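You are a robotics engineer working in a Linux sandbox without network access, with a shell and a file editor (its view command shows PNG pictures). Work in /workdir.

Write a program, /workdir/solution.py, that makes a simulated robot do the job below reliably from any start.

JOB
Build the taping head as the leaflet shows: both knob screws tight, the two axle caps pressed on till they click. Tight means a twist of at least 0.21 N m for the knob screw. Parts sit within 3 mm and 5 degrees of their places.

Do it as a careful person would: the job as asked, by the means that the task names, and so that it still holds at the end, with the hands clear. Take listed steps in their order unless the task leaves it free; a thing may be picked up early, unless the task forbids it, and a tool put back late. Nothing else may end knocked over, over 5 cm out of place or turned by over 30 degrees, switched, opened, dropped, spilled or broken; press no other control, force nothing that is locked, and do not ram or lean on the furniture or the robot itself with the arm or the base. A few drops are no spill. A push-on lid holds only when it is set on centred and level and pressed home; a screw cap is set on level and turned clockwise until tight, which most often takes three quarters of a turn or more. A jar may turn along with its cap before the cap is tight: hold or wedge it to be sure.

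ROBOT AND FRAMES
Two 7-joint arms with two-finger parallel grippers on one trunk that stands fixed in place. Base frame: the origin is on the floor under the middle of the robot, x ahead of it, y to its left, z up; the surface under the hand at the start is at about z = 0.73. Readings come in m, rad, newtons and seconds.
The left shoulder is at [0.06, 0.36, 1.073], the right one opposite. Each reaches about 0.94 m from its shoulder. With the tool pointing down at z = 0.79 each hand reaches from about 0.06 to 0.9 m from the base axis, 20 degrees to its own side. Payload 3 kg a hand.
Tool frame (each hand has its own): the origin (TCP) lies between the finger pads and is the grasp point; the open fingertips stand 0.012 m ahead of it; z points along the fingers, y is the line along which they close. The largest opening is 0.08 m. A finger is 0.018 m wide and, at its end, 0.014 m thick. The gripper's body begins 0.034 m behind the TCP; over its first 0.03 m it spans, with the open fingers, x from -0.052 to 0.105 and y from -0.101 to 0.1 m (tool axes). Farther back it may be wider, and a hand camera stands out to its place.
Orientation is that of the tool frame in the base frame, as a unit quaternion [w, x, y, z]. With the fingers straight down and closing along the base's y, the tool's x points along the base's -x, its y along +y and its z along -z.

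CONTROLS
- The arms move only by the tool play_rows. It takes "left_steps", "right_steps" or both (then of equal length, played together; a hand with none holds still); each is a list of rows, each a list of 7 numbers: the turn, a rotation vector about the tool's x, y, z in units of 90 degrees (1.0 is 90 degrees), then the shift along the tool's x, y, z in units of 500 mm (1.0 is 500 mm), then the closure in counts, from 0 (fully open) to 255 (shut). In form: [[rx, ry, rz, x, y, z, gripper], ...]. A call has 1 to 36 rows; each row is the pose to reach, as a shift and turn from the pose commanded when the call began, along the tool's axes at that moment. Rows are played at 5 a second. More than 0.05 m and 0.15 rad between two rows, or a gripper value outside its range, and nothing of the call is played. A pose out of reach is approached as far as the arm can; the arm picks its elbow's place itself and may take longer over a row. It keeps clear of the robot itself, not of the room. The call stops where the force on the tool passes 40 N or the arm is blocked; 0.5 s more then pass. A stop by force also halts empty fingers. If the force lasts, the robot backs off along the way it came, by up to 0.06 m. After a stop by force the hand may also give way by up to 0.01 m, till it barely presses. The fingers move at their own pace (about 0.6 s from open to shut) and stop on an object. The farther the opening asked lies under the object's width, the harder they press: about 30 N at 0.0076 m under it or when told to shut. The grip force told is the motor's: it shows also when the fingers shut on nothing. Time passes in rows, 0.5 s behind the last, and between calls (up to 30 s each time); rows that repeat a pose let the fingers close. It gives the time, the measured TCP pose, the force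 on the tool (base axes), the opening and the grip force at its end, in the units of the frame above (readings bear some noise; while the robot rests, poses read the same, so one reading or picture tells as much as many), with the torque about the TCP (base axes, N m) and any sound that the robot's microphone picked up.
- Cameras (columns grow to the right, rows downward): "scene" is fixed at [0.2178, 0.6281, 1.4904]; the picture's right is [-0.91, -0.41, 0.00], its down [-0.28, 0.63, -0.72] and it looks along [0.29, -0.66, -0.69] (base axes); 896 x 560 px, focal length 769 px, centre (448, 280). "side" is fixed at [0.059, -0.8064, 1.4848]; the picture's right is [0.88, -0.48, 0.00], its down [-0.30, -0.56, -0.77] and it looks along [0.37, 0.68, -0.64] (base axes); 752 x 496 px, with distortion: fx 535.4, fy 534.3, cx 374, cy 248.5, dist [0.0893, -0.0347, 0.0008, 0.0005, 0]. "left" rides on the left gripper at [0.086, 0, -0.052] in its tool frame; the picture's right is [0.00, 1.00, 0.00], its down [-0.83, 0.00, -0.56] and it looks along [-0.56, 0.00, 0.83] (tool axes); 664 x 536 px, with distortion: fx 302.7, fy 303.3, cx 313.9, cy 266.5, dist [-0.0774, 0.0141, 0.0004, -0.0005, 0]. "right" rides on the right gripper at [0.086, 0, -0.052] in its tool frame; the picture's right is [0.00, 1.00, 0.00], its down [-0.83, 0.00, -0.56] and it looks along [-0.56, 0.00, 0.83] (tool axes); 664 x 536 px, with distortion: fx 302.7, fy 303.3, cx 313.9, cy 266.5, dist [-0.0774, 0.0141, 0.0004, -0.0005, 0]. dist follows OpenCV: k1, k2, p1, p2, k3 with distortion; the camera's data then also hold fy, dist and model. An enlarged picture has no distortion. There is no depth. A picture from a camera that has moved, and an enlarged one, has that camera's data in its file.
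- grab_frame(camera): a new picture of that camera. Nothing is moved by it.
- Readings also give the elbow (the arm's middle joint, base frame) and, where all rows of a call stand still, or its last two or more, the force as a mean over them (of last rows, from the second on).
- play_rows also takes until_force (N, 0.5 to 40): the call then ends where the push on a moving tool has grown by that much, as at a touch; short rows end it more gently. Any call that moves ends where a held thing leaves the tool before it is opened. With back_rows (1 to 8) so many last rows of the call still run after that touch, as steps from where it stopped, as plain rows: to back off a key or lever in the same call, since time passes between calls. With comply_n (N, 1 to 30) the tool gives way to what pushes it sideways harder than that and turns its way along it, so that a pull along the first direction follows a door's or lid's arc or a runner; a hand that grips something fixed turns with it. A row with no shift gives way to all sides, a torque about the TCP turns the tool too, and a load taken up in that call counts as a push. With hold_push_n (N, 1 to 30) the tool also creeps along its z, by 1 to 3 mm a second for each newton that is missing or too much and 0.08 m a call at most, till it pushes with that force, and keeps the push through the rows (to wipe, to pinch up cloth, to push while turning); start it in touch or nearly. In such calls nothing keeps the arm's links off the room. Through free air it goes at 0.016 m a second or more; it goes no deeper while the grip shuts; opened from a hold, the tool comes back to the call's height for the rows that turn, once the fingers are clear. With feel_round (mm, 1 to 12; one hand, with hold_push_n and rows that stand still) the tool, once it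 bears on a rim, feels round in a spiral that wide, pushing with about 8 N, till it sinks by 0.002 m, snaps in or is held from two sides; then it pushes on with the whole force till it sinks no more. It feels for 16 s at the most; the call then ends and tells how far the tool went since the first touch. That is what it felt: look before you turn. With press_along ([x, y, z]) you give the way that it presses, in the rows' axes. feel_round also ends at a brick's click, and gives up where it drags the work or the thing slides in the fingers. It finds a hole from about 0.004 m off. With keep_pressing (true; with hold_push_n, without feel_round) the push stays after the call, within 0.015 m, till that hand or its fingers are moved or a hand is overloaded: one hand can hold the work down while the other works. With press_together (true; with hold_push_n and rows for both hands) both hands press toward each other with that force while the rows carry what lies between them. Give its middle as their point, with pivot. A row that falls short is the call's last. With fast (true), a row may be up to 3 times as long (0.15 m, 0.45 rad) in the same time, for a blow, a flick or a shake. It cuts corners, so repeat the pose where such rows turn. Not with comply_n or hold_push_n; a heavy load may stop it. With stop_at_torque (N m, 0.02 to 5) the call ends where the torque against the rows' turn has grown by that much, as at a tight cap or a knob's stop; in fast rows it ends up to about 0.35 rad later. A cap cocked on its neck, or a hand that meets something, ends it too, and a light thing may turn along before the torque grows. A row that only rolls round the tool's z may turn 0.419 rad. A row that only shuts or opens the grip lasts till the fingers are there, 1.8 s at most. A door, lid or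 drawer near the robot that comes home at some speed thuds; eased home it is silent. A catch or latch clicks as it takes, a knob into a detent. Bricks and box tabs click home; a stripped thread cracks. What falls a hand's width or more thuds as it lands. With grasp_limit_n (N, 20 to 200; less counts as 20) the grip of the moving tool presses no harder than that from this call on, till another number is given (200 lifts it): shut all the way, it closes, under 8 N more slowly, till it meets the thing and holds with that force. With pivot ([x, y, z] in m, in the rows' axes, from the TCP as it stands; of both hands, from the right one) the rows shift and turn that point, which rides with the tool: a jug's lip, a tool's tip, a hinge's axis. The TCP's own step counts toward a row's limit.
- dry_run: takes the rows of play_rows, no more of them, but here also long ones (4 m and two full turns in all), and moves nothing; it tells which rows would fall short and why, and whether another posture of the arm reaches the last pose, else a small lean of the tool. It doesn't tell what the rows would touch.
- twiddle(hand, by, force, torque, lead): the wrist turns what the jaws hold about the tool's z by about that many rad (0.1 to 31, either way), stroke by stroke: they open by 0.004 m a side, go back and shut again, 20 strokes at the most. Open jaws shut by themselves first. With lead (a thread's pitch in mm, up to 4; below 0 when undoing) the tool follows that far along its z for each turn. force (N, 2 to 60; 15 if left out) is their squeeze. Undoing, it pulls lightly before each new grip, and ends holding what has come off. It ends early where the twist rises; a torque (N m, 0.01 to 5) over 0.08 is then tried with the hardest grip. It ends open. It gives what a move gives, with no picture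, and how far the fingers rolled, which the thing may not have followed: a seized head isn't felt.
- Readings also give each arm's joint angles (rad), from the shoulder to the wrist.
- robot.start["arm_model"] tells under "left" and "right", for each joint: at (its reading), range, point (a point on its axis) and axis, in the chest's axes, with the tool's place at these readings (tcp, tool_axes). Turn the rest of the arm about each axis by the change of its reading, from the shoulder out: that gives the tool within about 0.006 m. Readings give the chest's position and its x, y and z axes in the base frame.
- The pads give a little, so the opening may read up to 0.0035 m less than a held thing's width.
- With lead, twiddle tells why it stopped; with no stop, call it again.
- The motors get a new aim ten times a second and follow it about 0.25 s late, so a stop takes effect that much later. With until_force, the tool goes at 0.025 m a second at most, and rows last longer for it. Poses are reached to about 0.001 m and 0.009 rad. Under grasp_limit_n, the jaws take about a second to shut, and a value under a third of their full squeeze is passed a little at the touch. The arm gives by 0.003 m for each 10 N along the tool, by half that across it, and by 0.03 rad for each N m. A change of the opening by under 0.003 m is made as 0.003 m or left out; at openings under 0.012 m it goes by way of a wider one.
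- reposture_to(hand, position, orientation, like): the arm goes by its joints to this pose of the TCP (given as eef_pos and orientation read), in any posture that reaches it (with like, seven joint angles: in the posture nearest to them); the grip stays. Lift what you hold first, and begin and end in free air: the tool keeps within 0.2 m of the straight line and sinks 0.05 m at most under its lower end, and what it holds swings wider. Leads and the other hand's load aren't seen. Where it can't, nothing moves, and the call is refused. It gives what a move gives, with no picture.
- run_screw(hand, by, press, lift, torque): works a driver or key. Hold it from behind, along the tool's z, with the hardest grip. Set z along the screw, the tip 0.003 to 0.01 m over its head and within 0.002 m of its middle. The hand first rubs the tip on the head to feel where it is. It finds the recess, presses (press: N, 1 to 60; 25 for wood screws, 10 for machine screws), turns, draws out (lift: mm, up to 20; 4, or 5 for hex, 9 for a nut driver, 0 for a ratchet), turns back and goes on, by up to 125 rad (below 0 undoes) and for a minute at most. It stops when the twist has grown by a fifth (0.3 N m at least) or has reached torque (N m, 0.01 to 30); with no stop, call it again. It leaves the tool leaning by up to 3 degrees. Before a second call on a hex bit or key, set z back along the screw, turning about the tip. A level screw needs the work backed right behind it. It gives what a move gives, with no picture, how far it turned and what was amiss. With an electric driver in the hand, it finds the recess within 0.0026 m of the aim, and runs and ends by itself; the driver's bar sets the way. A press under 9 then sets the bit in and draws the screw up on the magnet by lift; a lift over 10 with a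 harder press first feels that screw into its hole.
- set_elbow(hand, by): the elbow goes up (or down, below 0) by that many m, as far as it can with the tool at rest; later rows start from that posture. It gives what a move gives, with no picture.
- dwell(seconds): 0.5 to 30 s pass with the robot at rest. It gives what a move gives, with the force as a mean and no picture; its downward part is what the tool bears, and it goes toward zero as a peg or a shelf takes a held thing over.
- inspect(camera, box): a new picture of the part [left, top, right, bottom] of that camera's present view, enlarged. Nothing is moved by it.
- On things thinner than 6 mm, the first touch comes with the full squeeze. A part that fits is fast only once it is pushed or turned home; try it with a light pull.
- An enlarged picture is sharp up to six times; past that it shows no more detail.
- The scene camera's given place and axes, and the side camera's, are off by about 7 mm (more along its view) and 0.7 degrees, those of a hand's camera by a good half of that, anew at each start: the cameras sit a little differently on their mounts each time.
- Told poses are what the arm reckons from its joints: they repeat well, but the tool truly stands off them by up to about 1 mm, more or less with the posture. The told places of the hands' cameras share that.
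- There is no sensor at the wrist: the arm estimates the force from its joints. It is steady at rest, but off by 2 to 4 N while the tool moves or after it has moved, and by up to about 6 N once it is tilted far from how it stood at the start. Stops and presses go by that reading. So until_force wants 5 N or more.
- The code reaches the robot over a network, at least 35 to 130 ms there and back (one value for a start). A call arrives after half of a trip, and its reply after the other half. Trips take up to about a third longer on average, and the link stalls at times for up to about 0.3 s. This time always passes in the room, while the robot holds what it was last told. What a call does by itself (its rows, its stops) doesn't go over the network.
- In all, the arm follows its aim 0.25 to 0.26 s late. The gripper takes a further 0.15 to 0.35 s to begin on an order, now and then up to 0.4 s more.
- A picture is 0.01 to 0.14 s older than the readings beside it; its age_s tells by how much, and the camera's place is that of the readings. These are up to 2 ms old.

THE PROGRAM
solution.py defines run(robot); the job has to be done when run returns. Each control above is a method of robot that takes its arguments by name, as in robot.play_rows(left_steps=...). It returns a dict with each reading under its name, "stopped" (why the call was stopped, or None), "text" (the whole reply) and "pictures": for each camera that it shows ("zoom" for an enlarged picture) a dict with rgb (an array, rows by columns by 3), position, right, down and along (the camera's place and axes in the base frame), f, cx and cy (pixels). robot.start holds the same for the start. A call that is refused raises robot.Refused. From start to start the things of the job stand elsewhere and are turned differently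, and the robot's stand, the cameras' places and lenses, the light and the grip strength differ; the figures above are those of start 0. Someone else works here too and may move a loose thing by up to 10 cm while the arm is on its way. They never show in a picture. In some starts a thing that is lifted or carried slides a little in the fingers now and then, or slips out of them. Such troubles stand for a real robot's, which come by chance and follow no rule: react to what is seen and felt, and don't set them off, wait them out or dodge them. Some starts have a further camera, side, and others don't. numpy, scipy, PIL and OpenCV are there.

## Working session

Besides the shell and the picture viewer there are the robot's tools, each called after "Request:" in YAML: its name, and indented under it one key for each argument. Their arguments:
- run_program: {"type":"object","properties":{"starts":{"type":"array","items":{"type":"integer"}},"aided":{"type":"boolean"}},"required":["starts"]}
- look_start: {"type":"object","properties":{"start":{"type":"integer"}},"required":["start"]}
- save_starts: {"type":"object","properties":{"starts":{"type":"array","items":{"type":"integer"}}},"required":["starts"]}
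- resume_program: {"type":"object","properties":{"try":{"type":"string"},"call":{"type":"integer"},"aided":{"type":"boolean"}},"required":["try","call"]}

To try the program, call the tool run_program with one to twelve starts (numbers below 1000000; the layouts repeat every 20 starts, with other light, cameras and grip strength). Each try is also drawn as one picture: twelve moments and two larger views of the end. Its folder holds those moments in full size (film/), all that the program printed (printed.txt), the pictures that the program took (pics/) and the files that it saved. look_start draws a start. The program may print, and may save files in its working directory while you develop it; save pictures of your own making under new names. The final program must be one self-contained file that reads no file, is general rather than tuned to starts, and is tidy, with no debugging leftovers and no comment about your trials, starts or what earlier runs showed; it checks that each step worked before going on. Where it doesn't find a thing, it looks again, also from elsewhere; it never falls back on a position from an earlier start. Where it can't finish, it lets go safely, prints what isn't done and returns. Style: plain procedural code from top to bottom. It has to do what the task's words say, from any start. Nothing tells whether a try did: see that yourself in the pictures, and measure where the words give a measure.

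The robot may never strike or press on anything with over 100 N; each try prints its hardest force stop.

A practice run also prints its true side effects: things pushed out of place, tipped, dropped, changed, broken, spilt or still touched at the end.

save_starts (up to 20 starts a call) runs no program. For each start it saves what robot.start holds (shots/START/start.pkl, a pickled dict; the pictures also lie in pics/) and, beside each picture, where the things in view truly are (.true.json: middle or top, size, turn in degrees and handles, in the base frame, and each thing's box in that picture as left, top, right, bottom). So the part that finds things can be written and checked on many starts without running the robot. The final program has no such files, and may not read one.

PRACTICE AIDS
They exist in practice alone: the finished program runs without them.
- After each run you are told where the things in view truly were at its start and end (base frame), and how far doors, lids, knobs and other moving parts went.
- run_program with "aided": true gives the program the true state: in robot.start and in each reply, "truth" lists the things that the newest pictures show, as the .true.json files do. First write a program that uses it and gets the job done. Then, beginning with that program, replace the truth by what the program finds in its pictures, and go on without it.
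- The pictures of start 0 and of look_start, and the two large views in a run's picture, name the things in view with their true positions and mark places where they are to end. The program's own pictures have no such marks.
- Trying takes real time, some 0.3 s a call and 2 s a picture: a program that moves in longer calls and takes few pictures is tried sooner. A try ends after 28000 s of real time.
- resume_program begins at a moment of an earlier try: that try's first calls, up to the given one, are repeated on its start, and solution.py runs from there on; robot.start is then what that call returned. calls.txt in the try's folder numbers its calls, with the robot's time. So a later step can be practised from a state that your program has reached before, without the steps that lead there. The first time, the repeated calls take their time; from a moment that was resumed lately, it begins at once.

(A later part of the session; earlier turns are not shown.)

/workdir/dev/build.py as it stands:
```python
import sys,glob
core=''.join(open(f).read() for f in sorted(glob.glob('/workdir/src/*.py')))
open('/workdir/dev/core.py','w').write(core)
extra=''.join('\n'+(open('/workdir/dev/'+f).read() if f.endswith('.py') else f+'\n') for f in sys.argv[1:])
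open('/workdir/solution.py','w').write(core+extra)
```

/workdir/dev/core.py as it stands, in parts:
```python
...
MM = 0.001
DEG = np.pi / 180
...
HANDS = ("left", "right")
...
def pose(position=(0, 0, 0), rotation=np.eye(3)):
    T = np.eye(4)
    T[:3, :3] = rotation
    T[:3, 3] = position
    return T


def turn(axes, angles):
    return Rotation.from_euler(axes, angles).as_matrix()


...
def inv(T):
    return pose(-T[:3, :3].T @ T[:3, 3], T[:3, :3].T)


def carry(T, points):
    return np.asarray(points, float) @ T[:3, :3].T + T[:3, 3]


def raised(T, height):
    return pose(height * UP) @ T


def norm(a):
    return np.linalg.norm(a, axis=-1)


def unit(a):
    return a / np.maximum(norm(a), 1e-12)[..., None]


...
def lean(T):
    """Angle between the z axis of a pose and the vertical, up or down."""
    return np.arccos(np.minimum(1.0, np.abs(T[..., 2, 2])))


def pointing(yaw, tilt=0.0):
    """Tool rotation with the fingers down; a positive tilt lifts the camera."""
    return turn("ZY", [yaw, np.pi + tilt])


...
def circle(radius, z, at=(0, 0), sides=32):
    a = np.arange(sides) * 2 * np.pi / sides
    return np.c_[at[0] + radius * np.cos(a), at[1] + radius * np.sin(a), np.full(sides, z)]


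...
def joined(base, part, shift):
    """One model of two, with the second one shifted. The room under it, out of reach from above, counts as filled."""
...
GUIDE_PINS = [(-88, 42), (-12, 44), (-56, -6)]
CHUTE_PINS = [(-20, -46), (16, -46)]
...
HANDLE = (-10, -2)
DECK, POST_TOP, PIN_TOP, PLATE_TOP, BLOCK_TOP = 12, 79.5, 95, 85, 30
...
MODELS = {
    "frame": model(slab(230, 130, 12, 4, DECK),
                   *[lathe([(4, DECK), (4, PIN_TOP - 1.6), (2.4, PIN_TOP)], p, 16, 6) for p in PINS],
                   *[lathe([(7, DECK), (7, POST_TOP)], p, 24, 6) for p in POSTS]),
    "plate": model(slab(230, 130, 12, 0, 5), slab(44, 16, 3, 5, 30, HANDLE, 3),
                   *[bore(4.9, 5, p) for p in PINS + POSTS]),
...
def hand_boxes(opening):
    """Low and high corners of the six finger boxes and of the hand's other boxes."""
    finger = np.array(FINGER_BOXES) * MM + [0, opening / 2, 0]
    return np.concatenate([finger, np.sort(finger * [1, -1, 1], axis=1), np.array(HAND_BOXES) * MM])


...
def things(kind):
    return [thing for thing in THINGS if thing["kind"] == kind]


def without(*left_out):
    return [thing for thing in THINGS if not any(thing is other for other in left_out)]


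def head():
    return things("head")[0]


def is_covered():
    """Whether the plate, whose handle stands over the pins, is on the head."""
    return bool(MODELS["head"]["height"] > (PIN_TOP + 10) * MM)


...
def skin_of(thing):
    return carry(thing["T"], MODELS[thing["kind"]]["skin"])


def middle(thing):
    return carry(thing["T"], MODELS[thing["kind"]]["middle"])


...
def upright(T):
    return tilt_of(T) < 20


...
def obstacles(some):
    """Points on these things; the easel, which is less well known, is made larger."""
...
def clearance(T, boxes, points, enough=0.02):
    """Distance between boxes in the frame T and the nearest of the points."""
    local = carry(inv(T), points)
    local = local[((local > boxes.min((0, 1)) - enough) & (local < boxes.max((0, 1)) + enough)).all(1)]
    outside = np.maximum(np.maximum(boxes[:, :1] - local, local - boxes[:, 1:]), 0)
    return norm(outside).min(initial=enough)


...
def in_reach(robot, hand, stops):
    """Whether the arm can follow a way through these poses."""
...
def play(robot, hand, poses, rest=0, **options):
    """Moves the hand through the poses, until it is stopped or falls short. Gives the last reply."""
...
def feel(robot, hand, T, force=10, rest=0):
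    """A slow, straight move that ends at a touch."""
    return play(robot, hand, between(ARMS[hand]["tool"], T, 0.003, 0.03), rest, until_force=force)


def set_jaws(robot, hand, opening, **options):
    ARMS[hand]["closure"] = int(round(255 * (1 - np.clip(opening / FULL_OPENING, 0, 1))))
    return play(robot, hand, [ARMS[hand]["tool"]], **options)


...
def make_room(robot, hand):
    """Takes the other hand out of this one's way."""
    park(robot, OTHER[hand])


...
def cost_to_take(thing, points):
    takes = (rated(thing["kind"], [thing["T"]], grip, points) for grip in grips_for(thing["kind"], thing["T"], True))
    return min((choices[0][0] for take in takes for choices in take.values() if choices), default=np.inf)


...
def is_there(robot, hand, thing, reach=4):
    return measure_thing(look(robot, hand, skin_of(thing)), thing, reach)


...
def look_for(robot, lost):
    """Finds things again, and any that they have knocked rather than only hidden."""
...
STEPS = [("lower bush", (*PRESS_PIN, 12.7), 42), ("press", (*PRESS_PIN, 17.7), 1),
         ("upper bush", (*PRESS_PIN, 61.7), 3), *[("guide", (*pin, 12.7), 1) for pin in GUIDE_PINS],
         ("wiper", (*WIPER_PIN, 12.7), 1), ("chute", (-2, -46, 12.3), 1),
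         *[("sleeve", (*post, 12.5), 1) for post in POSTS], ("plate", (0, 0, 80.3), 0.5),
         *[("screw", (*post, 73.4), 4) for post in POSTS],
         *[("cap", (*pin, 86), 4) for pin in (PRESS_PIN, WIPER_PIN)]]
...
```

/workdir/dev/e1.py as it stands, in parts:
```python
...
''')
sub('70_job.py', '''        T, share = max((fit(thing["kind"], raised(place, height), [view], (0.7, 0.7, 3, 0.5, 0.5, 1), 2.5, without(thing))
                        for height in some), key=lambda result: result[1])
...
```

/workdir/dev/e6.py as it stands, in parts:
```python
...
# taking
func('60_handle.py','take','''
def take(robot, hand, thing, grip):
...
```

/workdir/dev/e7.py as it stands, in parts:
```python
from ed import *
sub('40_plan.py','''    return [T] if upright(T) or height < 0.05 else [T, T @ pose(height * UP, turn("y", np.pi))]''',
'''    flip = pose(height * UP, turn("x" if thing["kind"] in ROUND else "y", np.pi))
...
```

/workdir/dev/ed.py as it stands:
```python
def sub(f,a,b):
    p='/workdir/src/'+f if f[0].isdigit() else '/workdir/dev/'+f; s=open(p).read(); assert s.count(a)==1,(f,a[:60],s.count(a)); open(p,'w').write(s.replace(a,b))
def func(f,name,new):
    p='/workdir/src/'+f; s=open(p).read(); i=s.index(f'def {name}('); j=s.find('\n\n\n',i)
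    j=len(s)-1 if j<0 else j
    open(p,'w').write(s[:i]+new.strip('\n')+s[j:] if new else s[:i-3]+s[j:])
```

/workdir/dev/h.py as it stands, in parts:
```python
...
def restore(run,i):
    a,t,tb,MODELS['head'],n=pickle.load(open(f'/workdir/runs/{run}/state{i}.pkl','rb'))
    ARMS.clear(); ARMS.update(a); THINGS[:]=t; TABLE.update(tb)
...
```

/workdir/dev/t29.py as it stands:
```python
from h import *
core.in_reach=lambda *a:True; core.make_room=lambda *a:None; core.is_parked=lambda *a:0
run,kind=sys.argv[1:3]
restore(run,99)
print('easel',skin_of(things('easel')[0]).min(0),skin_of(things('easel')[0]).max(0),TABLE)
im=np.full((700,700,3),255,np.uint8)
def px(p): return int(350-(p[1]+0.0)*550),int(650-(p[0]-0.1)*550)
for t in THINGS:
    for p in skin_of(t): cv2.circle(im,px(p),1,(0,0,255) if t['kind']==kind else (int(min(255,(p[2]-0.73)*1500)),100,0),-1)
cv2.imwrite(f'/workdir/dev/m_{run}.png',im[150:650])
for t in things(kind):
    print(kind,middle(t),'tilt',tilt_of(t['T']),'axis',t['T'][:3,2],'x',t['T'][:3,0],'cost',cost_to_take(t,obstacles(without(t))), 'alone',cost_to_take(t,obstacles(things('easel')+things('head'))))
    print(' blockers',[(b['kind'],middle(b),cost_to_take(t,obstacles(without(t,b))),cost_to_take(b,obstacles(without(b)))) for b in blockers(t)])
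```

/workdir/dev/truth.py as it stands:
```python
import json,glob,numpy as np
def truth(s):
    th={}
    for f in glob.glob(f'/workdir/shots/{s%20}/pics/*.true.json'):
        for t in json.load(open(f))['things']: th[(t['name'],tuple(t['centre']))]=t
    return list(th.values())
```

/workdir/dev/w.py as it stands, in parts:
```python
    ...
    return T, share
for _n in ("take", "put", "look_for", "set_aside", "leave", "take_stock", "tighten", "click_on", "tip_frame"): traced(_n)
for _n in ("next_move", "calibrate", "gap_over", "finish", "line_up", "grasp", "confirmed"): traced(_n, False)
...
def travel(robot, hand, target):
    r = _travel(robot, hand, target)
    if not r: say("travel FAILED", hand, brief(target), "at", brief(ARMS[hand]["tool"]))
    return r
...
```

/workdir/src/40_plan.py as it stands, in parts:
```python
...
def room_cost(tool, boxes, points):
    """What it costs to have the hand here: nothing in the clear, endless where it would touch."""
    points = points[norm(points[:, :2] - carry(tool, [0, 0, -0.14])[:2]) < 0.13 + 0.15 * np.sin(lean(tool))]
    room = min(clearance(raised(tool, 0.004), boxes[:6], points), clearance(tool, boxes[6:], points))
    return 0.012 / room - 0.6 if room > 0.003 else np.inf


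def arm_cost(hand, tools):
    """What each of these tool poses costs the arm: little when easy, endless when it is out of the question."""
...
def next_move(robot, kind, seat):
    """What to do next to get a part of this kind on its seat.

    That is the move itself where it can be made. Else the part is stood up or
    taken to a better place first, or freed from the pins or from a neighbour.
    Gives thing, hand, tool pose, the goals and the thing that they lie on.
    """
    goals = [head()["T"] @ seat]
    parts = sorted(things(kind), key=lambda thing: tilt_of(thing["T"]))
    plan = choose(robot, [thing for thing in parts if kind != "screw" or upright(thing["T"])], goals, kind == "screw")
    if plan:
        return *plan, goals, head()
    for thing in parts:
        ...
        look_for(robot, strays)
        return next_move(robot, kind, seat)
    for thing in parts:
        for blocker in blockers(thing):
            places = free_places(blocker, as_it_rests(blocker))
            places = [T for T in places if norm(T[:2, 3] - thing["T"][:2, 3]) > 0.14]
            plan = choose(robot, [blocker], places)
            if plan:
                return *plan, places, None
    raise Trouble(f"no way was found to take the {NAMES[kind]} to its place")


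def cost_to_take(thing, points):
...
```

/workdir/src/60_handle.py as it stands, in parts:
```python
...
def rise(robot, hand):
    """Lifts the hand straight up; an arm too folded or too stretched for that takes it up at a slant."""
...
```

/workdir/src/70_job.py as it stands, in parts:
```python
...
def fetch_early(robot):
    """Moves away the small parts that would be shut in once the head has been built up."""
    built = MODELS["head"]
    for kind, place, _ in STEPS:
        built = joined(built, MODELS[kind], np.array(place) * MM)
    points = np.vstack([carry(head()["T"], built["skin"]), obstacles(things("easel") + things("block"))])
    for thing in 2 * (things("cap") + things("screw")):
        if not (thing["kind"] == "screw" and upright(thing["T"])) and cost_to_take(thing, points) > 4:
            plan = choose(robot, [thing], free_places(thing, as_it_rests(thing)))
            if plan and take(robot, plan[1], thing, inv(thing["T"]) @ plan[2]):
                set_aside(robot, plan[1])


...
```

```bash
cd /workdir; tail -30 runs/026_start126/printed.txt; ls runs/026_start126; sed -n 445,460p runs/026_start142/calls.txt | cut -c1-250
```

```text
Stopped: no way was found to take the axle cap to its place.
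Not fitted: axle cap
calls.txt
film
film.png
find136.pkl
find139.pkl
find172.pkl
find254.pkl
find279.pkl
find306.pkl
find331.pkl
find434.pkl
find522.pkl
find786.pkl
log.txt
o0065_sleeve.jpg
o0068_guide.jpg
o0071_guide.jpg
o0074_guide.jpg
o0083_screw.jpg
o0085_screw.jpg
o0094_screw.jpg
o0095_block.jpg
o0097_screw.jpg
o0098_block.jpg
o0114_screw.jpg
o0121_lowerbush.jpg
o0123_lowerbush.jpg
o0136_wiper.jpg
o0139_lowerbush.jpg
o0144_wiper.jpg
o0151_lowerbush.jpg
o0153_lowerbush.jpg
o0175_lowerbush.jpg
o0182_lowerbush.jpg
o0184_lowerbush.jpg
o0192_lowerbush.jpg
o0193_head.jpg
o0195_lowerbush.jpg
o0196_head.jpg
o0201_head.jpg
o0202_lowerbush.jpg
o0209_press.jpg
o0211_press.jpg
o0219_press.jpg
o0220_head.jpg
o0222_press.jpg
o0223_head.jpg
o0228_head.jpg
o0229_press.jpg
o0236_upperbush.jpg
o0238_upperbush.jpg
o0257_upperbush.jpg
o0270_head.jpg
o0282_upperbush.jpg
o0296_head.jpg
o0309_upperbush.jpg
o0322_head.jpg
o0334_upperbush.jpg
o0341_upperbush.jpg
o0343_upperbush.jpg
o0351_upperbush.jpg
o0353_upperbush.jpg
o0358_upperbush.jpg
o0365_upperbush.jpg
o0367_upperbush.jpg
o0375_upperbush.jpg
o0377_upperbush.jpg
o0382_upperbush.jpg
o0389_upperbush.jpg
o0391_upperbush.jpg
o0399_upperbush.jpg
o0400_head.jpg
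o0402_upperbush.jpg
o0403_head.jpg
o0408_head.jpg
o0409_upperbush.jpg
o0416_guide.jpg
o0418_guide.jpg
o0437_guide.jpg
o0446_guide.jpg
o0448_guide.jpg
o0456_guide.jpg
o0457_head.jpg
o0459_guide.jpg
o0460_head.jpg
o0465_head.jpg
o0466_guide.jpg
o0473_guide.jpg
o0475_guide.jpg
o0483_guide.jpg
o0484_head.jpg
o0486_guide.jpg
o0487_head.jpg
o0492_head.jpg
o0493_guide.jpg
o0500_guide.jpg
o0502_guide.jpg
o0525_guide.jpg
o0532_guide.jpg
o0534_guide.jpg
o0543_guide.jpg
o0545_guide.jpg
o0550_guide.jpg
o0557_guide.jpg
o0559_guide.jpg
o0567_guide.jpg
o0568_head.jpg
o0570_guide.jpg
o0571_head.jpg
o0576_head.jpg
o0577_guide.jpg
o0584_wiper.jpg
o0586_wiper.jpg
o0594_wiper.jpg
o0595_head.jpg
o0597_wiper.jpg
o0598_head.jpg
o0603_head.jpg
o0604_wiper.jpg
o0611_chute.jpg
o0613_chute.jpg
o0621_chute.jpg
o0622_head.jpg
o0624_chute.jpg
o0625_head.jpg
o0630_head.jpg
o0631_chute.jpg
o0638_sleeve.jpg
o0640_sleeve.jpg
o0648_sleeve.jpg
o0649_head.jpg
o0651_sleeve.jpg
o0652_head.jpg
o0657_head.jpg
o0658_sleeve.jpg
o0665_sleeve.jpg
o0667_sleeve.jpg
o0675_sleeve.jpg
o0676_head.jpg
o0678_sleeve.jpg
o0679_head.jpg
o0684_head.jpg
o0685_sleeve.jpg
o0697_head.jpg
o0699_head.jpg
o0704_plate.jpg
o0706_plate.jpg
o0714_plate.jpg
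o0716_plate.jpg
o0721_head.jpg
o0722_plate.jpg
o0729_screw.jpg
o0731_screw.jpg
o0739_screw.jpg
o0740_head.jpg
o0742_screw.jpg
o0743_head.jpg
o0751_head.jpg
o0752_screw.jpg
o0759_screw.jpg
o0761_screw.jpg
o0769_screw.jpg
o0770_block.jpg
o0772_screw.jpg
o0773_block.jpg
o0789_screw.jpg
o0796_screw.jpg
o0798_screw.jpg
o0806_screw.jpg
o0807_head.jpg
o0809_screw.jpg
o0810_head.jpg
o0818_head.jpg
o0819_screw.jpg
o0826_cap.jpg
o0828_cap.jpg
o0836_cap.jpg
o0837_head.jpg
o0839_cap.jpg
o0840_head.jpg
o0846_head.jpg
o0847_cap.jpg
pics
printed.txt
solution.py
state0.pkl
state1.pkl
state10.pkl
state11.pkl
state12.pkl
state13.pkl
state14.pkl
state2.pkl
state3.pkl
state4.pkl
state5.pkl
state6.pkl
state7.pkl
state8.pkl
state9.pkl
state99.pkl
445 624.5 s play_rows
446 624.6 s dry_run
447 629.9 s play_rows
448 630.0 s grab_frame
449 630.2 s inspect
450 632.7 s play_rows
451 632.8 s inspect
452 633.8 s play_rows
453 635.8 s play_rows
454 637.2 s play_rows
455 641.0 s play_rows
456 642.2 s play_rows
457 643.6 s play_rows
458 643.7 s dry_run
459 649.0 s play_rows
460 651.2 s play_rows
```

```bash
cd /workdir; grep -nE "^\[4(4[4-9]|5[0-9]|6[0-3]) " runs/026_start142/log.txt | cut -c1-420; echo; tail -12 runs/026_start126/log.txt | cut -c1-300; cd dev; cat h.py; python t29.py 026_start126 cap
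```

```text
303:[444 622s] < next_move = (chute@[ 0.224 -0.041  0.74 ], right, [ 0.2026 -0.0352  0.7563]y-193t45.9, ([0.6035 0.4691 0.73  ]y0t0.0, [0.6035 0.4691 0.73  ]y30t0.0, [0.6035 0.4691 0.73  ]y60t0.0, [0.6035 0.4691 0.73  ]y90t0.0, [0.6035 0.4691 0.73  ]y-150t0.0), None) cpu0.6
304:[444 622s] > take  right chute@[ 0.224 -0.041  0.74 ] [0.0021 0.0176 0.0553]y-90t44.7
305:[449 630s]  fit measure_thing chute share 1.00 n84 d[-0.5 -1.5 -0.1] r[ 7.6 -1.7  0.2]
306:[451 633s]  fit measure_thing chute share 1.00 n84 d[-0.1  0.7  0.1] r[ 1.8 -0.6  0. ]
307:[453 636s]   play_rows {'until_force': 10} |  | F [-3.0, 0.4, 1.0] M [-0.14, -0.07, 0.38] gap 0.0742 z 0.757
308:[454 637s]   play_rows {} | stopped in row 1 (right hand): the force on the tool passed its limit at 41 N (the readings are from after the stop); the commanded pose is now the measured one | F [-3.2, 0.5, 2.1] M [-0.18, -0.14, 0.45] gap 0.0203 z 0.7656
309:[454 637s]  < grasp = True cpu0.0
310:[457 644s]  > look_for  (chute@[ 0.223 -0.043  0.902])

[841 1515s]  < line_up = [ 0.4193 -0.0927  0.8203]y77t0.1 cpu0.8
[841 1515s]  residual [-0.1 -0.2  8.8]
[842 1517s]  play_rows {'until_force': 10} |  | F [-0.3, -0.9, -0.7] M [0.02, -0.08, -0.21] gap 0.0167 z 0.8377
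[842 1517s]  lowered True [ 0.2  0.  -0.1]
[842 1517s] < put = [ 0.4193 -0.0927  0.8203]y77t0.1 cpu0.8
[843 1519s]  play_rows {'until_force': 28} | heard: snap / stopped in row 5 (right hand): the force on the tool changed by as much as was asked; the commanded pose now lies on the row's line, as far along as the tool got | F [0.4, -0.3, -1.1] M [-0.01, -0.05, -0.27] gap 0.0167 z 0.8338
[846 1522s]   fit measure_thing head share 0.91 n410 d[ 0.2  0.  -0.4] r[-0.  -0.  -0.1]
[847 1522s]   fit seated cap share 0.97 n90 d[ 0.  -0.1  0.5] r[ 0.2 -0.  -0. ]
[847 1522s]  < gap_over = 0.00046294690004811123 cpu0.4
[847 1522s] < finish = True cpu0.4
[847 1522s] ===== step 14 cap
[849 1529s] end
import sys,glob,pickle,time; sys.path.insert(0,'/workdir/dev')
import core; from core import *
from truth import truth
np.set_printoptions(precision=3,suppress=True,linewidth=170)
KIND={'head frame':'frame','spacer sleeve':'sleeve','guide roller':'guide','wiper roller':'wiper','press roller':'press','flanged bush':'lower bush','tape chute':'chute','cover plate':'plate','knob screw':'screw','axle cap':'cap'}
def load(s,run=None):
    L=pickle.load(open(sorted(glob.glob(f'/workdir/runs/{run or "0[01][019]"}_start{s}/log.pkl'))[-1],'rb'))
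    ARMS.clear(); THINGS.clear()
    for h in HANDS: ARMS[h]={'mount':CAMERA_ON_TOOL,'held':None}
    return [dict(make_view(p['hand'],p,p['gap']),tag=p['tag']) for p in L]
def overlay(view,things,scale=1):
    im=np.clip(view['image'][:,:,::-1],0,255).astype(np.uint8); im=cv2.resize(im,None,fx=scale,fy=scale,interpolation=cv2.INTER_CUBIC)
    for t in things:
        e=visible_edges(t['kind'],t['T'],view,[o for o in things if o is not t])
        for u,v in project(view,carry(t['T'],e[:,:3])): cv2.circle(im,(int(((u+.5)*scale-.5)*16),int(((v+.5)*scale-.5)*16)),12,(255,0,255),-1,cv2.LINE_AA,4)
    return im
def sheet(ims,cols,name='/workdir/dev/v.png',sc=1):
    ims=list(ims)
    while len(ims)%cols: ims.append(np.zeros_like(ims[0]))
    o=np.vstack([np.hstack(ims[i:i+cols]) for i in range(0,len(ims),cols)])
    cv2.imwrite(name,cv2.resize(o,None,fx=sc,fy=sc,interpolation=cv2.INTER_AREA))
import json,os
def restore(run,i):
    a,t,tb,MODELS['head'],n=pickle.load(open(f'/workdir/runs/{run}/state{i}.pkl','rb'))
    ARMS.clear(); ARMS.update(a); THINGS[:]=t; TABLE.update(tb)
def pics(run,lo,hi,hand=None,gap=0.08):
    out=[]
    for f in sorted(glob.glob(f'/workdir/runs/{run}/pics/*.png'),key=lambda f:int(os.path.basename(f).split('_')[0])):
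        n,c=os.path.basename(f)[:-4].split('_')[:2]
        if lo<=int(n)<=hi and (c in HANDS or (c=='zoom' and hand)):
            p=json.load(open(f[:-4]+'.json')); p['rgb']=cv2.imread(f)[:,:,::-1]
            out.append(dict(make_view(c if c in HANDS else hand,p,gap),n=int(n)))
    return out
easel [ 0.612 -0.175  0.729] [0.775 0.238 0.99 ] {'area': array([[ 0.243, -0.507],
       [ 0.632,  0.573]])}
cap [ 0.555 -0.002  0.738] tilt 0.005241107245097758 axis [-0.  0.  1.] x [ 0.997 -0.079  0.   ] cost inf alone inf
 blockers []
```

```bash
cd /workdir/dev; cat > t34.py <<'E'
from h import *
core.in_reach=lambda *a:True; core.make_room=lambda *a:None; core.is_parked=lambda *a:0
def built_points():
    built=MODELS['frame']
    for kind,place,_ in STEPS: built=joined(built,MODELS[kind],np.array(place)*MM)
    return built
for run in sys.argv[1:]:
    restore(run,0)
    b=built_points(); out=[]
    for t in things('cap')+things('screw'):
        if t['kind']=='screw' and upright(t['T']): continue
        base=obstacles(things('easel')+things('block'))
        P=carry(head()['T'],b['skin'])
        c=cost_to_take(t,np.vstack([P,base]))
        d=unit((middle(t)-head()['T'][:3,3])*[1,1,0])
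        near=P[np.argmin(norm(P[:,:2]-middle(t)[:2]))]; d=unit((middle(t)-near)*[1,1,0])
        c2=[cost_to_take(t,np.vstack([P,P+d*s,base])) for s in (0.006,0.012)]
        out.append(f"{t['kind']} {middle(t)[:2]} {c:.1f}/{c2[0]:.1f}/{c2[1]:.1f}")
    print(run,*out,sep=' | ',flush=True)
E
python t34.py $(cd ../runs; ls -d 018* 020* 026_start126)
```

```text
018_start49 | cap [ 0.649 -0.361] 0.0/0.0/0.0 | cap [ 0.372 -0.23 ] 0.1/0.1/0.1 | screw [ 0.599 -0.52 ] 0.1/0.1/0.1 | screw [ 0.603 -0.257] 0.3/0.3/0.5
018_start50 | cap [ 0.614 -0.442] 0.0/0.0/0.0 | cap [ 0.603 -0.381] 0.0/0.0/0.0 | screw [ 0.551 -0.212] 1.9/4.5/7.6 | screw [ 0.488 -0.337] 0.0/0.0/0.1
018_start51 | cap [ 0.672 -0.437] 0.0/0.0/0.0 | cap [ 0.658 -0.302] 0.5/0.5/0.5 | screw [ 0.413 -0.126] 1.7/2.0/4.2 | screw [ 0.64  -0.146] 3.6/3.6/3.6
018_start52 | cap [ 0.408 -0.159] 0.2/0.5/0.7 | cap [ 0.391 -0.204] 0.0/0.0/0.0 | screw [ 0.655 -0.406] 0.2/0.2/0.2 | screw [ 0.664 -0.17 ] 2.0/2.0/2.0
018_start53 | cap [ 0.599 -0.149] 0.1/0.1/0.1 | cap [ 0.605 -0.201] 0.0/0.0/0.0 | screw [ 0.523 -0.132] 0.0/0.0/0.2 | screw [ 0.609 -0.281] 1.6/1.6/1.6
018_start54 | cap [ 0.436 -0.274] 0.5/0.8/1.2 | cap [ 0.644 -0.186] 1.9/1.9/2.4 | screw [ 0.651 -0.575] 0.2/0.2/0.2 | screw [ 0.398 -0.217] 3.9/4.1/4.4
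018_start55 | cap [ 0.306 -0.134] 0.2/0.2/0.2 | cap [ 0.451 -0.16 ] 0.0/0.0/0.0 | screw [ 0.574 -0.31 ] 0.2/0.2/0.2 | screw [ 0.553 -0.268] 0.1/0.1/0.1
018_start56 | cap [ 0.411 -0.18 ] 0.1/0.1/0.2 | cap [ 0.361 -0.278] 0.2/0.2/0.2 | screw [ 0.402 -0.104] 2.1/2.4/3.3 | screw [ 0.682 -0.385] 0.0/0.0/0.0
018_start57 | cap [ 0.534 -0.084] 2.7/inf/inf | cap [ 0.253 -0.123] 0.4/0.5/0.8 | screw [ 0.452 -0.257] 3.2/5.3/5.3 | screw [ 0.545 -0.435] 0.1/0.1/0.1
018_start58 | cap [ 0.722 -0.138] 0.4/0.4/0.4 | cap [ 0.343 -0.085] 0.0/0.1/0.2 | screw [ 0.512 -0.13 ] 2.3/2.8/3.1 | screw [ 0.675 -0.197] 0.0/0.0/0.0
018_start59 | cap [ 0.334 -0.16 ] 0.8/1.3/1.6 | cap [0.642 0.382] 0.0/0.0/0.0 | screw [ 0.484 -0.413] 0.0/0.0/0.0 | screw [ 0.562 -0.24 ] 0.7/0.7/0.7
018_start60 | cap [ 0.583 -0.485] 0.1/0.1/0.1 | cap [ 0.511 -0.185] 0.2/0.3/0.5 | screw [ 0.574 -0.257] 0.0/0.0/0.0 | screw [ 0.648 -0.326] 3.6/3.6/3.6
020_start61 | cap [0.598 0.014] 1.1/1.9/2.0 | cap [ 0.461 -0.164] 2.5/2.9/3.1 | screw [ 0.541 -0.243] 0.5/0.5/0.5 | screw [ 0.574 -0.2  ] 1.1/1.1/1.1
020_start62 | cap [ 0.522 -0.31 ] 0.0/0.0/0.0 | cap [ 0.411 -0.551] 0.0/0.0/0.0 | screw [ 0.437 -0.266] 1.0/1.0/1.0 | screw [ 0.607 -0.51 ] 0.1/0.1/0.1
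020_start63 | cap [ 0.501 -0.315] 0.0/0.0/0.0 | cap [ 0.828 -0.216] 1.6/1.6/1.6 | screw [ 0.536 -0.045] 1.3/1.8/1.9 | screw [ 0.522 -0.657] 0.0/0.0/0.0
020_start64 | cap [0.427 0.053] 0.1/0.1/0.1 | cap [ 0.378 -0.056] 0.0/0.0/0.0 | screw [ 0.673 -0.371] 0.1/0.1/0.1 | screw [ 0.386 -0.167] 0.0/0.0/0.0
020_start65 | cap [ 0.669 -0.474] 0.1/0.1/0.1 | cap [ 0.608 -0.27 ] 1.2/1.9/3.0 | screw [ 0.706 -0.436] 0.0/0.0/0.0
020_start66 | cap [ 0.557 -0.   ] 2.2/inf/inf | cap [ 0.224 -0.167] 0.7/0.7/0.7 | screw [ 0.469 -0.442] 0.4/0.4/0.4
020_start67 | cap [ 0.585 -0.202] 0.2/0.3/0.5 | cap [ 0.323 -0.176] 0.2/0.2/0.2 | screw [ 0.593 -0.286] 0.3/0.3/0.3 | screw [ 0.592 -0.381] 0.1/0.1/0.1
020_start68 | cap [ 0.521 -0.405] 0.1/0.1/0.1 | cap [ 0.277 -0.219] 3.9/6.0/6.6 | screw [ 0.422 -0.471] 0.5/0.5/0.5 | screw [ 0.554 -0.474] 0.1/0.1/0.1
020_start70 | cap [ 0.616 -0.442] 0.0/0.0/0.0 | cap [ 0.603 -0.381] 0.3/0.3/0.3 | screw [ 0.551 -0.212] 2.0/4.7/6.3 | screw [ 0.488 -0.337] 0.0/0.0/0.0
020_start72 | cap [ 0.407 -0.16 ] 0.1/0.3/0.6 | cap [ 0.391 -0.206] 0.0/0.0/0.0 | screw [ 0.664 -0.171] 2.7/2.7/2.7 | screw [ 0.655 -0.406] 0.2/0.2/0.2
020_start79 | cap [ 0.333 -0.161] 0.6/1.3/1.6 | cap [ 0.586 -0.133] 3.7/inf/inf | screw [ 0.484 -0.413] 0.0/0.0/0.0 | screw [ 0.562 -0.24 ] 0.7/0.7/0.7
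020_start80 | cap [ 0.512 -0.185] 0.1/0.2/0.5 | cap [ 0.584 -0.484] 0.1/0.1/0.1 | screw [ 0.648 -0.326] 2.9/2.9/2.9 | screw [ 0.574 -0.257] 0.0/0.0/0.0
026_start126 | cap [ 0.222 -0.166] 0.7/0.7/0.7 | cap [0.557 0.001] 2.2/inf/inf | screw [ 0.469 -0.442] 0.4/0.4/0.4
```

```bash
cd /workdir/dev; cat ed.py; cat > e.py <<'E'
from ed import *
func('60_handle.py','tip_frame','''def steer_head(robot, ways, opening):
    """Takes hold of the head, leads it along the easiest of these ways of the tool, and sees where it is then."""
    points = obstacles(without(head()))
    ways = [way for way in ways if all(room_cost(tool, hand_boxes(opening), points) < np.inf for tool in way)]
    for hand, way in sorted(itertools.product(HANDS, ways), key=lambda choice: arm_cost(*choice).max()):
        make_room(robot, hand)
        set_jaws(robot, hand, opening)
        above = raised(way[0], 0.05)
        if in_reach(robot, hand, [above, way[0], way[len(way) // 2], way[-1]]) and travel(robot, hand, above):
            if not feel(robot, hand, way[0], rest=1)["stopped"]:
                set_jaws(robot, hand, 0)
                play(robot, hand, list(way), rest=2)
                set_jaws(robot, hand, opening)
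                head()["T"] = way[-1] @ inv(way[0]) @ head()["T"]
            rise(robot, hand)
            if not is_there(robot, hand, head(), 8):
                look_for(robot, [head()])
            return


def tip_frame(robot):
    """Tips the frame by a pin, to each side in turn, so that a part that has fallen in slides off the deck.

    Tells whether that could be tried.
    """
    if not things("head") or is_covered() or any(map(holds, HANDS)) or head().get("tips") == 6:
        return False
    head()["tips"] = head().get("tips", 0) + 1
    pin, side = (CHUTE_PINS[1], 1) if head()["tips"] % 2 else (GUIDE_PINS[1], -1)
    edge = head()["T"] @ pose([0, side * 0.063, 0.002])
    angles = [*range(0, 27, 3), *[27] * 8, *range(24, -1, -3)]
    arc = np.array([edge @ pose(rotation=turn("x", -side * a * DEG)) @ inv(edge) for a in angles])
    holds_on_pin = [pose(np.array([*pin, PIN_TOP - 2]) * MM, pointing(yaw * DEG)) for yaw in (90, -90)]
    steer_head(robot, [arc @ head()["T"] @ hold for hold in holds_on_pin], 0.02)
    return True


def slide_head(robot, thing):
    """Slides the covered head, once, a little away from a part that it shuts in. Tells whether that could be tried."""
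    if not is_covered() or head().get("slid"):
        return False
    shell, neighbours = MODELS["head"]["skin"], obstacles(without(head()))
    bounds, beyond = np.array([[shell.min(0), shell.max(0)]]), obstacles(without(head(), thing))
    shifts = [shift for shift in circle(0.03, 0, sides=12)
              if clearance(pose(shift) @ head()["T"], bounds, neighbours) > 0.005]
    costs = [cost_to_take(thing, np.vstack([beyond, skin_of(head()) + shift])) for shift in shifts]
    if min(costs, default=np.inf) == np.inf:
        return False
    head()["slid"] = True
    track = np.array([pose(share * shifts[np.argmin(costs)]) for share in np.linspace(0, 1, 8)])
    holds_on_handle = [pose(np.array([*HANDLE, PLATE_TOP + 20]) * MM, pointing(yaw * DEG)) for yaw in (0, 180)]
    steer_head(robot, [track @ head()["T"] @ hold for hold in holds_on_handle], 0.03)
    return True
''')
sub('40_plan.py','''                return *plan, places, None
    raise Trouble''','''                return *plan, places, None
    if any(slide_head(robot, thing) for thing in parts):
        return next_move(robot, kind, seat)
    raise Trouble''')
sub('40_plan.py','''    taken to a better place first, or freed from the pins or from a neighbour.''','''    taken to a better place first, or freed from the head or from a neighbour.''')
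sub('70_job.py','''    points = np.vstack([carry(head()["T"], built["skin"]), obstacles(things("easel") + things("block"))])''','''    with_margin = carry(head()["T"], built["skin"] * [1.06, 1.11, 1])
    points = np.vstack([with_margin, obstacles(things("easel") + things("block"))])''')
E
python e.py; sed -i 's/"tighten", "click_on", "tip_frame")/"tighten", "click_on", "tip_frame", "slide_head")/' w.py; python build.py; cat > t35.py <<'E'
from h import *
core.in_reach=lambda *a:True; core.make_room=lambda *a:None; core.is_parked=lambda *a:0
def steer(robot,ways,opening):
    pts=obstacles(without(head()))
    print(' steer',[(max(room_cost(t,hand_boxes(opening),pts) for t in w),[arm_cost(h,w).max() for h in HANDS]) for w in ways], (ways[0][-1]-ways[0][0])[:3,3], 'own',[room_cost(w[0],hand_boxes(opening),skin_of(head())) for w in ways])
    head()['T']=ways[0][-1]@inv(ways[0][0])@head()['T']
core.steer_head=steer
for run,step in (('026_start126',14),('026_start135',None)):
    restore(run,99); t0=time.time()
    step=step or max(int(f.split('state')[1][:-4]) for f in glob.glob(f'/workdir/runs/{run}/state*.pkl') if '99' not in f.split('state')[1])
    k,place,stop=STEPS[step]
    t,h,tool,goals,host=next_move(None,k,raised(pose(np.array(place)*MM),stop*MM))
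    print(run,step,h,lean(tool)/DEG,host and host['kind'],time.time()-t0)
E
python t35.py
```

```text
def sub(f,a,b):
    p='/workdir/src/'+f if f[0].isdigit() else '/workdir/dev/'+f; s=open(p).read(); assert s.count(a)==1,(f,a[:60],s.count(a)); open(p,'w').write(s.replace(a,b))
def func(f,name,new):
    p='/workdir/src/'+f; s=open(p).read(); i=s.index(f'def {name}('); j=s.find('\n\n\n',i)
    j=len(s)-1 if j<0 else j
    open(p,'w').write(s[:i]+new.strip('\n')+s[j:] if new else s[:i-3]+s[j:])
 steer [(np.float64(0.0), [np.float64(0.002218051334607678), np.float64(inf)]), (np.float64(0.0), [np.float64(inf), np.float64(0.007851905120071516)])] [-0.026  0.015  0.   ] own [np.float64(1.1150238271871649), np.float64(1.1150238271871649)]
026_start126 14 right 20.005185231639807 head 4.457631587982178
 steer [(np.float64(0.0), [np.float64(0.15666704329182624), np.float64(0.15996158234009877)]), (np.float64(0.0), [np.float64(0.15963488894576935), np.float64(0.16292349923458774)])] [ 0.026 -0.015  0.   ] own [np.float64(1.1149612734623728), np.float64(1.114961273462372)]
026_start135 14 right 30.008752675674504 head 3.414764881134033
```

```bash
cd /workdir/dev; grep -n "===== step 1[34]" ../runs/026_start126/log.txt ../runs/026_start135/log.txt; tail -8 ../runs/026_start135/log.txt | cut -c1-200; grep -n DROPS ../runs/026_start135/log.txt; python build.py w.py 'MAX_CALLS=1700; RESUME=("026_start126",14)'
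```

```text
../runs/026_start126/log.txt:548:[819 1490s] ===== step 13 cap
../runs/026_start126/log.txt:571:[847 1522s] ===== step 14 cap
../runs/026_start135/log.txt:641:[936 1531s] ===== step 13 cap
../runs/026_start135/log.txt:679:[992 1604s] ===== step 14 cap
[1051 1700s]      truly [([0.347, 0.018, 0.825], 0), ([0.475, 0.109, 0.738], 0)]
[1054 1709s]    fit measure_thing cap share 0.97 n91 d[-0.8  0.1  0.1] r[-0.   0.   0.3]
[1054 1709s]   < confirmed = (cap@[0.474 0.107 0.738]) cpu0.1
[1054 1709s]  < look_for = None cpu4.4
[1054 1709s] < leave = None cpu4.5
[1054 1709s]  > tip_frame 
[1054 1709s]  < tip_frame = False cpu0.0
[1056 1715s] end
1:[0 0s] DROPS {0: 0.57, 6: (0.0, 0.045), 10: 0.35, 13: 0.45, 14: 0.3}
```

Request:
resume_program:
  try: "026_start126"
  call: 847
  aided: true

```text
start 126: the program ran to its end; ended at 1593 s after 42 calls; force stops 1, the hardest at 40 N; side effects: none; picture: runs/027_start126/film.png
truly, at the start (base frame, m): head frame middle [0.408, -0.049, 0.778], turned -90.0 degrees; spacer sleeve middle [0.565, -0.075, 0.764], turned -133.0 degrees; spacer sleeve middle [0.426, 0.397, 0.764], turned -134.0 degrees; guide roller middle [0.509, 0.227, 0.763], turned -2.0 degrees; guide roller middle [0.551, 0.212, 0.763], turned -93.0 degrees; guide roller middle [0.258, -0.03, 0.763], turned 103.0 degrees; wiper roller middle [0.402, 0.127, 0.763], turned 178.0 degrees; press roller middle [0.292, -0.095, 0.758], turned 174.0 degrees; flanged bush middle [0.46, 0.108, 0.739], turned 127.0 degrees; flanged bush middle [0.356, 0.239, 0.739], turned -128.0 degrees; tape chute middle [0.32, 0.127, 0.763], turned -147.0 degrees; cover plate middle [0.287, -0.312, 0.746], turned -90.0 degrees; knob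 screw middle [0.469, -0.443, 0.74], turned 26.0 degrees; knob screw middle [0.439, -0.191, 0.74], turned -165.0 degrees; axle cap middle [0.224, -0.167, 0.738], turned -47.0 degrees; axle cap middle [0.557, 0.0, 0.738], turned 114.0 degrees
truly, at the end (base frame, m): head frame middle [0.393, -0.036, 0.778], turned -93.0 degrees; spacer sleeve middle [0.436, -0.136, 0.777], turned 120.0 degrees; spacer sleeve middle [0.349, 0.065, 0.777], turned 165.0 degrees; guide roller middle [0.437, -0.026, 0.776], turned -51.0 degrees; guide roller middle [0.439, 0.05, 0.776], turned -146.0 degrees; guide roller middle [0.39, 0.02, 0.776], turned -176.0 degrees; wiper roller middle [0.35, -0.126, 0.776], turned 132.0 degrees; press roller middle [0.401, -0.08, 0.777], turned 98.0 degrees; flanged bush middle [0.401, -0.08, 0.752], turned 153.0 degrees; flanged bush middle [0.4, -0.081, 0.801], turned -87.0 degrees; tape chute middle [0.348, -0.032, 0.776], turned -93.0 degrees; cover plate middle [0.393, -0.036, 0.826], turned -93.0 degrees; knob screw middle [0.436, -0.136, 0.821], turned 126.0 degrees; knob screw middle [0.35, 0.064, 0.821], turned 149.0 degrees; axle cap middle [0.4, -0.081, 0.825], turned -27.0 degrees; axle cap middle [0.35, -0.126, 0.825], turned -164.0 degrees
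```

```bash
cd /workdir/dev; cut -c1-260 ../runs/027_start126/log.txt | head -60; python build.py w.py 'MAX_CALLS=1700; RESUME=("026_start135",14); DROPS={14:0.3}'
```

```text
[847 0s] ===== step 14 cap
[847 0s]  > slide_head  cap@[ 0.555 -0.002  0.738]
[854 1543s]   play_rows {'until_force': 10} |  | F [1.0, 0.0, 0.0] M [0.13, -0.03, -0.03] gap 0.03 z 0.8348
[859 1551s]   fit measure_thing head share 0.93 n596 d[ 5.1 -2.9 -0. ] r[0.2 0.  0.3]
[859 1551s]  < slide_head = True cpu3.8
[861 1551s]  < next_move = (cap@[ 0.555 -0.002  0.738], left, [ 0.5531 -0.002   0.7467]y-175t20.0, ([ 0.3483 -0.1259  0.8197]y-93t0.2), head@[ 0.391 -0.036  0.787]) cpu0.3
[861 1551s] < next_move = (cap@[ 0.555 -0.002  0.738], left, [ 0.5531 -0.002   0.7467]y-175t20.0, ([ 0.3483 -0.1259  0.8197]y-93t0.2), head@[ 0.391 -0.036  0.787]) cpu5.9
[861 1551s] > take  left cap@[ 0.555 -0.002  0.738] [0.0021 0.     0.0169]y0t20.0
[866 1557s]  fit measure_thing cap share 0.98 n90 d[1.1 1.6 0. ] r[-0.   0.  -0.4]
[868 1560s]  fit measure_thing cap share 1.00 n90 d[-0.2 -0.2  0. ] r[-0.   0.  -0.2]
[870 1563s]   play_rows {'until_force': 10} |  | F [-0.8, 1.6, 3.3] M [0.08, -0.16, 0.21] gap 0.03 z 0.7459
[871 1565s]  < grasp = True cpu0.0
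[872 1568s] < take = True cpu0.2
[872 1568s] > put  left head@[ 0.391 -0.036  0.787] ([ 0.092 -0.038  0.09 ]y0t0.0)
[876 1573s]   fit grip cap share 0.98 n65 d[ 0.2 -0.5  0.4] r[-0.  -0.1 -0. ] TRUE d[ 0.6  0.9 -1.2] tilt 0 vs 0.2
[877 1573s]   fit measure_thing head share 0.92 n576 d[ 0.9  0.5 -0.3] r[-0.1 -0.1 -0. ]
[879 1575s]   fit grip cap share 1.00 n65 d[-0.   0.1  0.1] r[ 0. -0.  0.] TRUE d[-0.5  0.8 -0.7] tilt 0 vs 0.3
[880 1575s]   fit measure_thing head share 0.92 n497 d[ 0.1 -0.1  0.2] r[-0.  0. -0.]
[881 1578s]  < line_up = [ 0.3491 -0.1254  0.8196]y-93t0.1 cpu1.0
[881 1578s]  residual [-0.1 -0.2  8.1]
[882 1579s]  play_rows {'until_force': 10} |  | F [-2.1, -0.1, 1.2] M [-0.06, -0.32, -0.05] gap 0.0167 z 0.8368
[882 1579s]  lowered True [-0.3 -0.3  0.8]
[882 1579s] < put = [ 0.3491 -0.1254  0.8196]y-93t0.1 cpu1.1
[883 1581s]  play_rows {'until_force': 28} | heard: snap | F [-6.7, 9.0, 24.5] M [-0.23, -0.23, 0.22] gap 0.0167 z 0.832
[886 1585s]   fit measure_thing head share 0.93 n499 d[-0.1 -0.1 -0.3] r[-0. -0.  0.]
[887 1585s]   fit seated cap share 0.99 n90 d[-0.  -0.   0.7] r[-0.2  0.  -0. ]
[887 1585s]  < gap_over = 0.0006705748989440652 cpu0.6
[887 1585s] < finish = True cpu0.6
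[889 1592s] end
```

Request:
resume_program:
  try: "026_start135"
  call: 992
  aided: true

```text
start 135: the program ran to its end; ended at 1691 s after 60 calls; force stops 0; side effects: none; picture: runs/028_start135/film.png
truly, at the start (base frame, m): head frame middle [0.391, 0.03, 0.778], turned -178.0 degrees; spacer sleeve middle [0.295, 0.175, 0.764], turned 88.0 degrees; spacer sleeve middle [0.499, 0.219, 0.764], turned 91.0 degrees; guide roller middle [0.259, -0.131, 0.763], turned -91.0 degrees; guide roller middle [0.248, 0.268, 0.763], turned -49.0 degrees; guide roller middle [0.402, 0.195, 0.763], turned 103.0 degrees; wiper roller middle [0.53, 0.317, 0.763], turned 53.0 degrees; press roller middle [0.361, 0.421, 0.758], turned 136.0 degrees; flanged bush middle [0.429, -0.111, 0.739], turned 132.0 degrees; flanged bush middle [0.353, 0.147, 0.739], turned -69.0 degrees; tape chute middle [0.655, 0.266, 0.763], turned 81.0 degrees; cover plate middle [0.317, -0.286, 0.746], turned -93.0 degrees; knob screw middle [0.575, -0.31, 0.74], turned 64.0 degrees; knob screw middle [0.554, -0.268, 0.74], turned -17.0 degrees; axle cap middle [0.452, -0.16, 0.738], turned -174.0 degrees; axle cap middle [0.306, -0.134, 0.738], turned 113.0 degrees
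truly, at the end (base frame, m): head frame middle [0.39, 0.03, 0.778], turned -178.0 degrees; spacer sleeve middle [0.294, -0.021, 0.777], turned 27.0 degrees; spacer sleeve middle [0.486, 0.081, 0.777], turned 71.0 degrees; guide roller middle [0.404, -0.014, 0.776], turned -59.0 degrees; guide roller middle [0.446, 0.038, 0.776], turned 104.0 degrees; guide roller middle [0.48, -0.009, 0.776], turned 89.0 degrees; wiper roller middle [0.297, 0.065, 0.776], turned 40.0 degrees; press roller middle [0.347, 0.018, 0.777], turned 68.0 degrees; flanged bush middle [0.346, 0.019, 0.752], turned 100.0 degrees; flanged bush middle [0.347, 0.018, 0.801], turned -112.0 degrees; tape chute middle [0.391, 0.074, 0.776], turned -178.0 degrees; cover plate middle [0.39, 0.03, 0.826], turned -178.0 degrees; knob screw middle [0.294, -0.022, 0.821], turned -156.0 degrees; knob screw middle [0.486, 0.081, 0.821], turned 149.0 degrees; axle cap middle [0.347, 0.018, 0.825], turned 157.0 degrees; axle cap middle [0.297, 0.065, 0.825], turned 81.0 degrees
```

```bash
cd /workdir/dev; grep -c slide_head ../runs/028_start135/log.txt; mkdir -p ../runs/x135; cp ../runs/026_start135/state99.pkl ../runs/x135/state14.pkl; python build.py w.py 'MAX_CALLS=1700; RESUME=("x135",14)'
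```

```text
0
```

Request:
resume_program:
  try: "026_start135"
  call: 1054
  aided: true

```text
start 135: the program ran to its end; ended at 1754 s after 20 calls; force stops 1, the hardest at 40 N; side effects: none; picture: runs/029_start135/film.png
truly, at the start (base frame, m): head frame middle [0.391, 0.03, 0.778], turned -178.0 degrees; spacer sleeve middle [0.295, 0.175, 0.764], turned 88.0 degrees; spacer sleeve middle [0.499, 0.219, 0.764], turned 91.0 degrees; guide roller middle [0.259, -0.131, 0.763], turned -91.0 degrees; guide roller middle [0.248, 0.268, 0.763], turned -49.0 degrees; guide roller middle [0.402, 0.195, 0.763], turned 103.0 degrees; wiper roller middle [0.53, 0.317, 0.763], turned 53.0 degrees; press roller middle [0.361, 0.421, 0.758], turned 136.0 degrees; flanged bush middle [0.429, -0.111, 0.739], turned 132.0 degrees; flanged bush middle [0.353, 0.147, 0.739], turned -69.0 degrees; tape chute middle [0.655, 0.266, 0.763], turned 81.0 degrees; cover plate middle [0.317, -0.286, 0.746], turned -93.0 degrees; knob screw middle [0.575, -0.31, 0.74], turned 64.0 degrees; knob screw middle [0.554, -0.268, 0.74], turned -17.0 degrees; axle cap middle [0.452, -0.16, 0.738], turned -174.0 degrees; axle cap middle [0.306, -0.134, 0.738], turned 113.0 degrees
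truly, at the end (base frame, m): head frame middle [0.397, 0.026, 0.778], turned -178.0 degrees; spacer sleeve middle [0.3, -0.024, 0.777], turned 27.0 degrees; spacer sleeve middle [0.494, 0.077, 0.777], turned 70.0 degrees; guide roller middle [0.41, -0.017, 0.776], turned -60.0 degrees; guide roller middle [0.453, 0.034, 0.776], turned 103.0 degrees; guide roller middle [0.487, -0.013, 0.776], turned 89.0 degrees; wiper roller middle [0.305, 0.062, 0.776], turned 39.0 degrees; press roller middle [0.353, 0.015, 0.777], turned 68.0 degrees; tape chute middle [0.398, 0.07, 0.776], turned -178.0 degrees; cover plate middle [0.397, 0.026, 0.826], turned -178.0 degrees; knob screw middle [0.301, -0.024, 0.821], turned -156.0 degrees; knob screw middle [0.494, 0.077, 0.821], turned 148.0 degrees; axle cap middle [0.353, 0.015, 0.825], turned 157.0 degrees; axle cap middle [0.488, 0.541, 0.738], turned 177.0 degrees; leaflet middle [0.703, -0.054, 0.863], turned -90.0 degrees; screw rack middle [0.465, -0.29, 0.745], turned -90.0 degrees
2] + [[-0.24], [0.24]] if len(views) <= 3 else TABLE_AREA)
    ~~~~~^^^^^^^^^^^^^^^^^^^^^^^^^^^^^^^^^^^^^^^^^^^^^^^^^^^^^^^^^^^^^^^^^^^^^^^^^^^^^^^^^^^^^^
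  File "solution.py", line 1310, in trace
    for found in confirmed(robot, find(thing["kind"], views, THINGS, area, True) if views else [], 1, np.inf):
                                  ~~~~^^^^^^^^^^^^^^^^^^^^^^^^^^^^^^^^^^^^^^^^^^
  File "solution.py", line 1881, in find
    if DEV.get("step") is not None: say("   truly", [(t["centre"], t["tilt"]) for t in DEV["truth"] if KINDS[t["name"]] in kind])
                                                                                                       ~~~~~^^^^^^^^^^^
KeyError: 'leaflet'
```

```bash
cd /workdir/dev; cut -c1-360 ../runs/029_start135/log.txt | head -24; ls ../runs/029_start135 ../runs/029_start135/pics | tail -30
```

```text
[1054 0s] ===== step 14 cap
[1054 0s]  > tip_frame 
[1054 0s]  < tip_frame = False cpu0.0
[1054 0s]  > slide_head  cap@[0.474 0.107 0.738]
[1059 1726s]   play_rows {'until_force': 10} |  | F [-1.1, 0.3, -1.7] M [-0.06, -0.22, 0.14] gap 0.0302 z 0.8344
[1061 1728s]   play_rows {} | stopped in row 6 (left hand): the force on the tool passed its limit at 40 N (the readings are from after the stop); the commanded pose is now the measured one | F [-3.2, 0.6, -1.0] M [-0.06, -0.23, -0.04] gap 0.0159 z 0.8339
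[1064 1732s]   fit measure_thing head share 0.15 n507 d[-3.1  0.2 -1.1] r[ 0.  -0.1 -5.4]
[1064 1732s]     MULTI 0.30 d[-7.7  9.1 -2.2]
[1064 1732s]   > look_for  (head@[0.415 0.015 0.787])
[1074 1754s]    fit gone cap share 0.15 n92 d[ 2.8  0.4 -0. ] r[-0.  0.  0.]
[1074 1754s]    find head ['[0.396 0.025 0.787] 0.79/1.51 t0']
[1074 1754s] Traceback (most recent call last):
  File "solution.py", line 1904, in run
    try: _run(Proxy(robot))
         ~~~~^^^^^^^^^^^^^^
  File "solution.py", line 1739, in run
    fit_part(robot, *step)
    ~~~~~~~~^^^^^^^^^^^^^^
  File "solution.py", line 1890, in fit_part
    try: _fit_part(robot, kind, place, drop)
         ~~~~~~~~~^^^^^^^^^^^^^^^^^^^^^^^^^^
  File "solution.py", line 1684, in fit_part
    thing, hand, tool, goals, host = next_move(robot, kind, raised(seat, stop * MM))
                                     ~~~~~~~~~^^^^^^^^^^^^^^^^^^^^^^^^^^^^^^^^^^^^^^
../runs/029_start135:
calls.txt
film
film.png
find1074.pkl
log.txt
o1064_head.jpg
o1074_cap.jpg
pics
printed.txt
solution.py
state14.pkl

../runs/029_start135/pics:
1121_zoom.json
1121_zoom.png
1131_zoom.json
1131_zoom.png
1135_left.json
1135_left.png
1138_left.json
1138_left.png
1141_left.json
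1141_left.png
```

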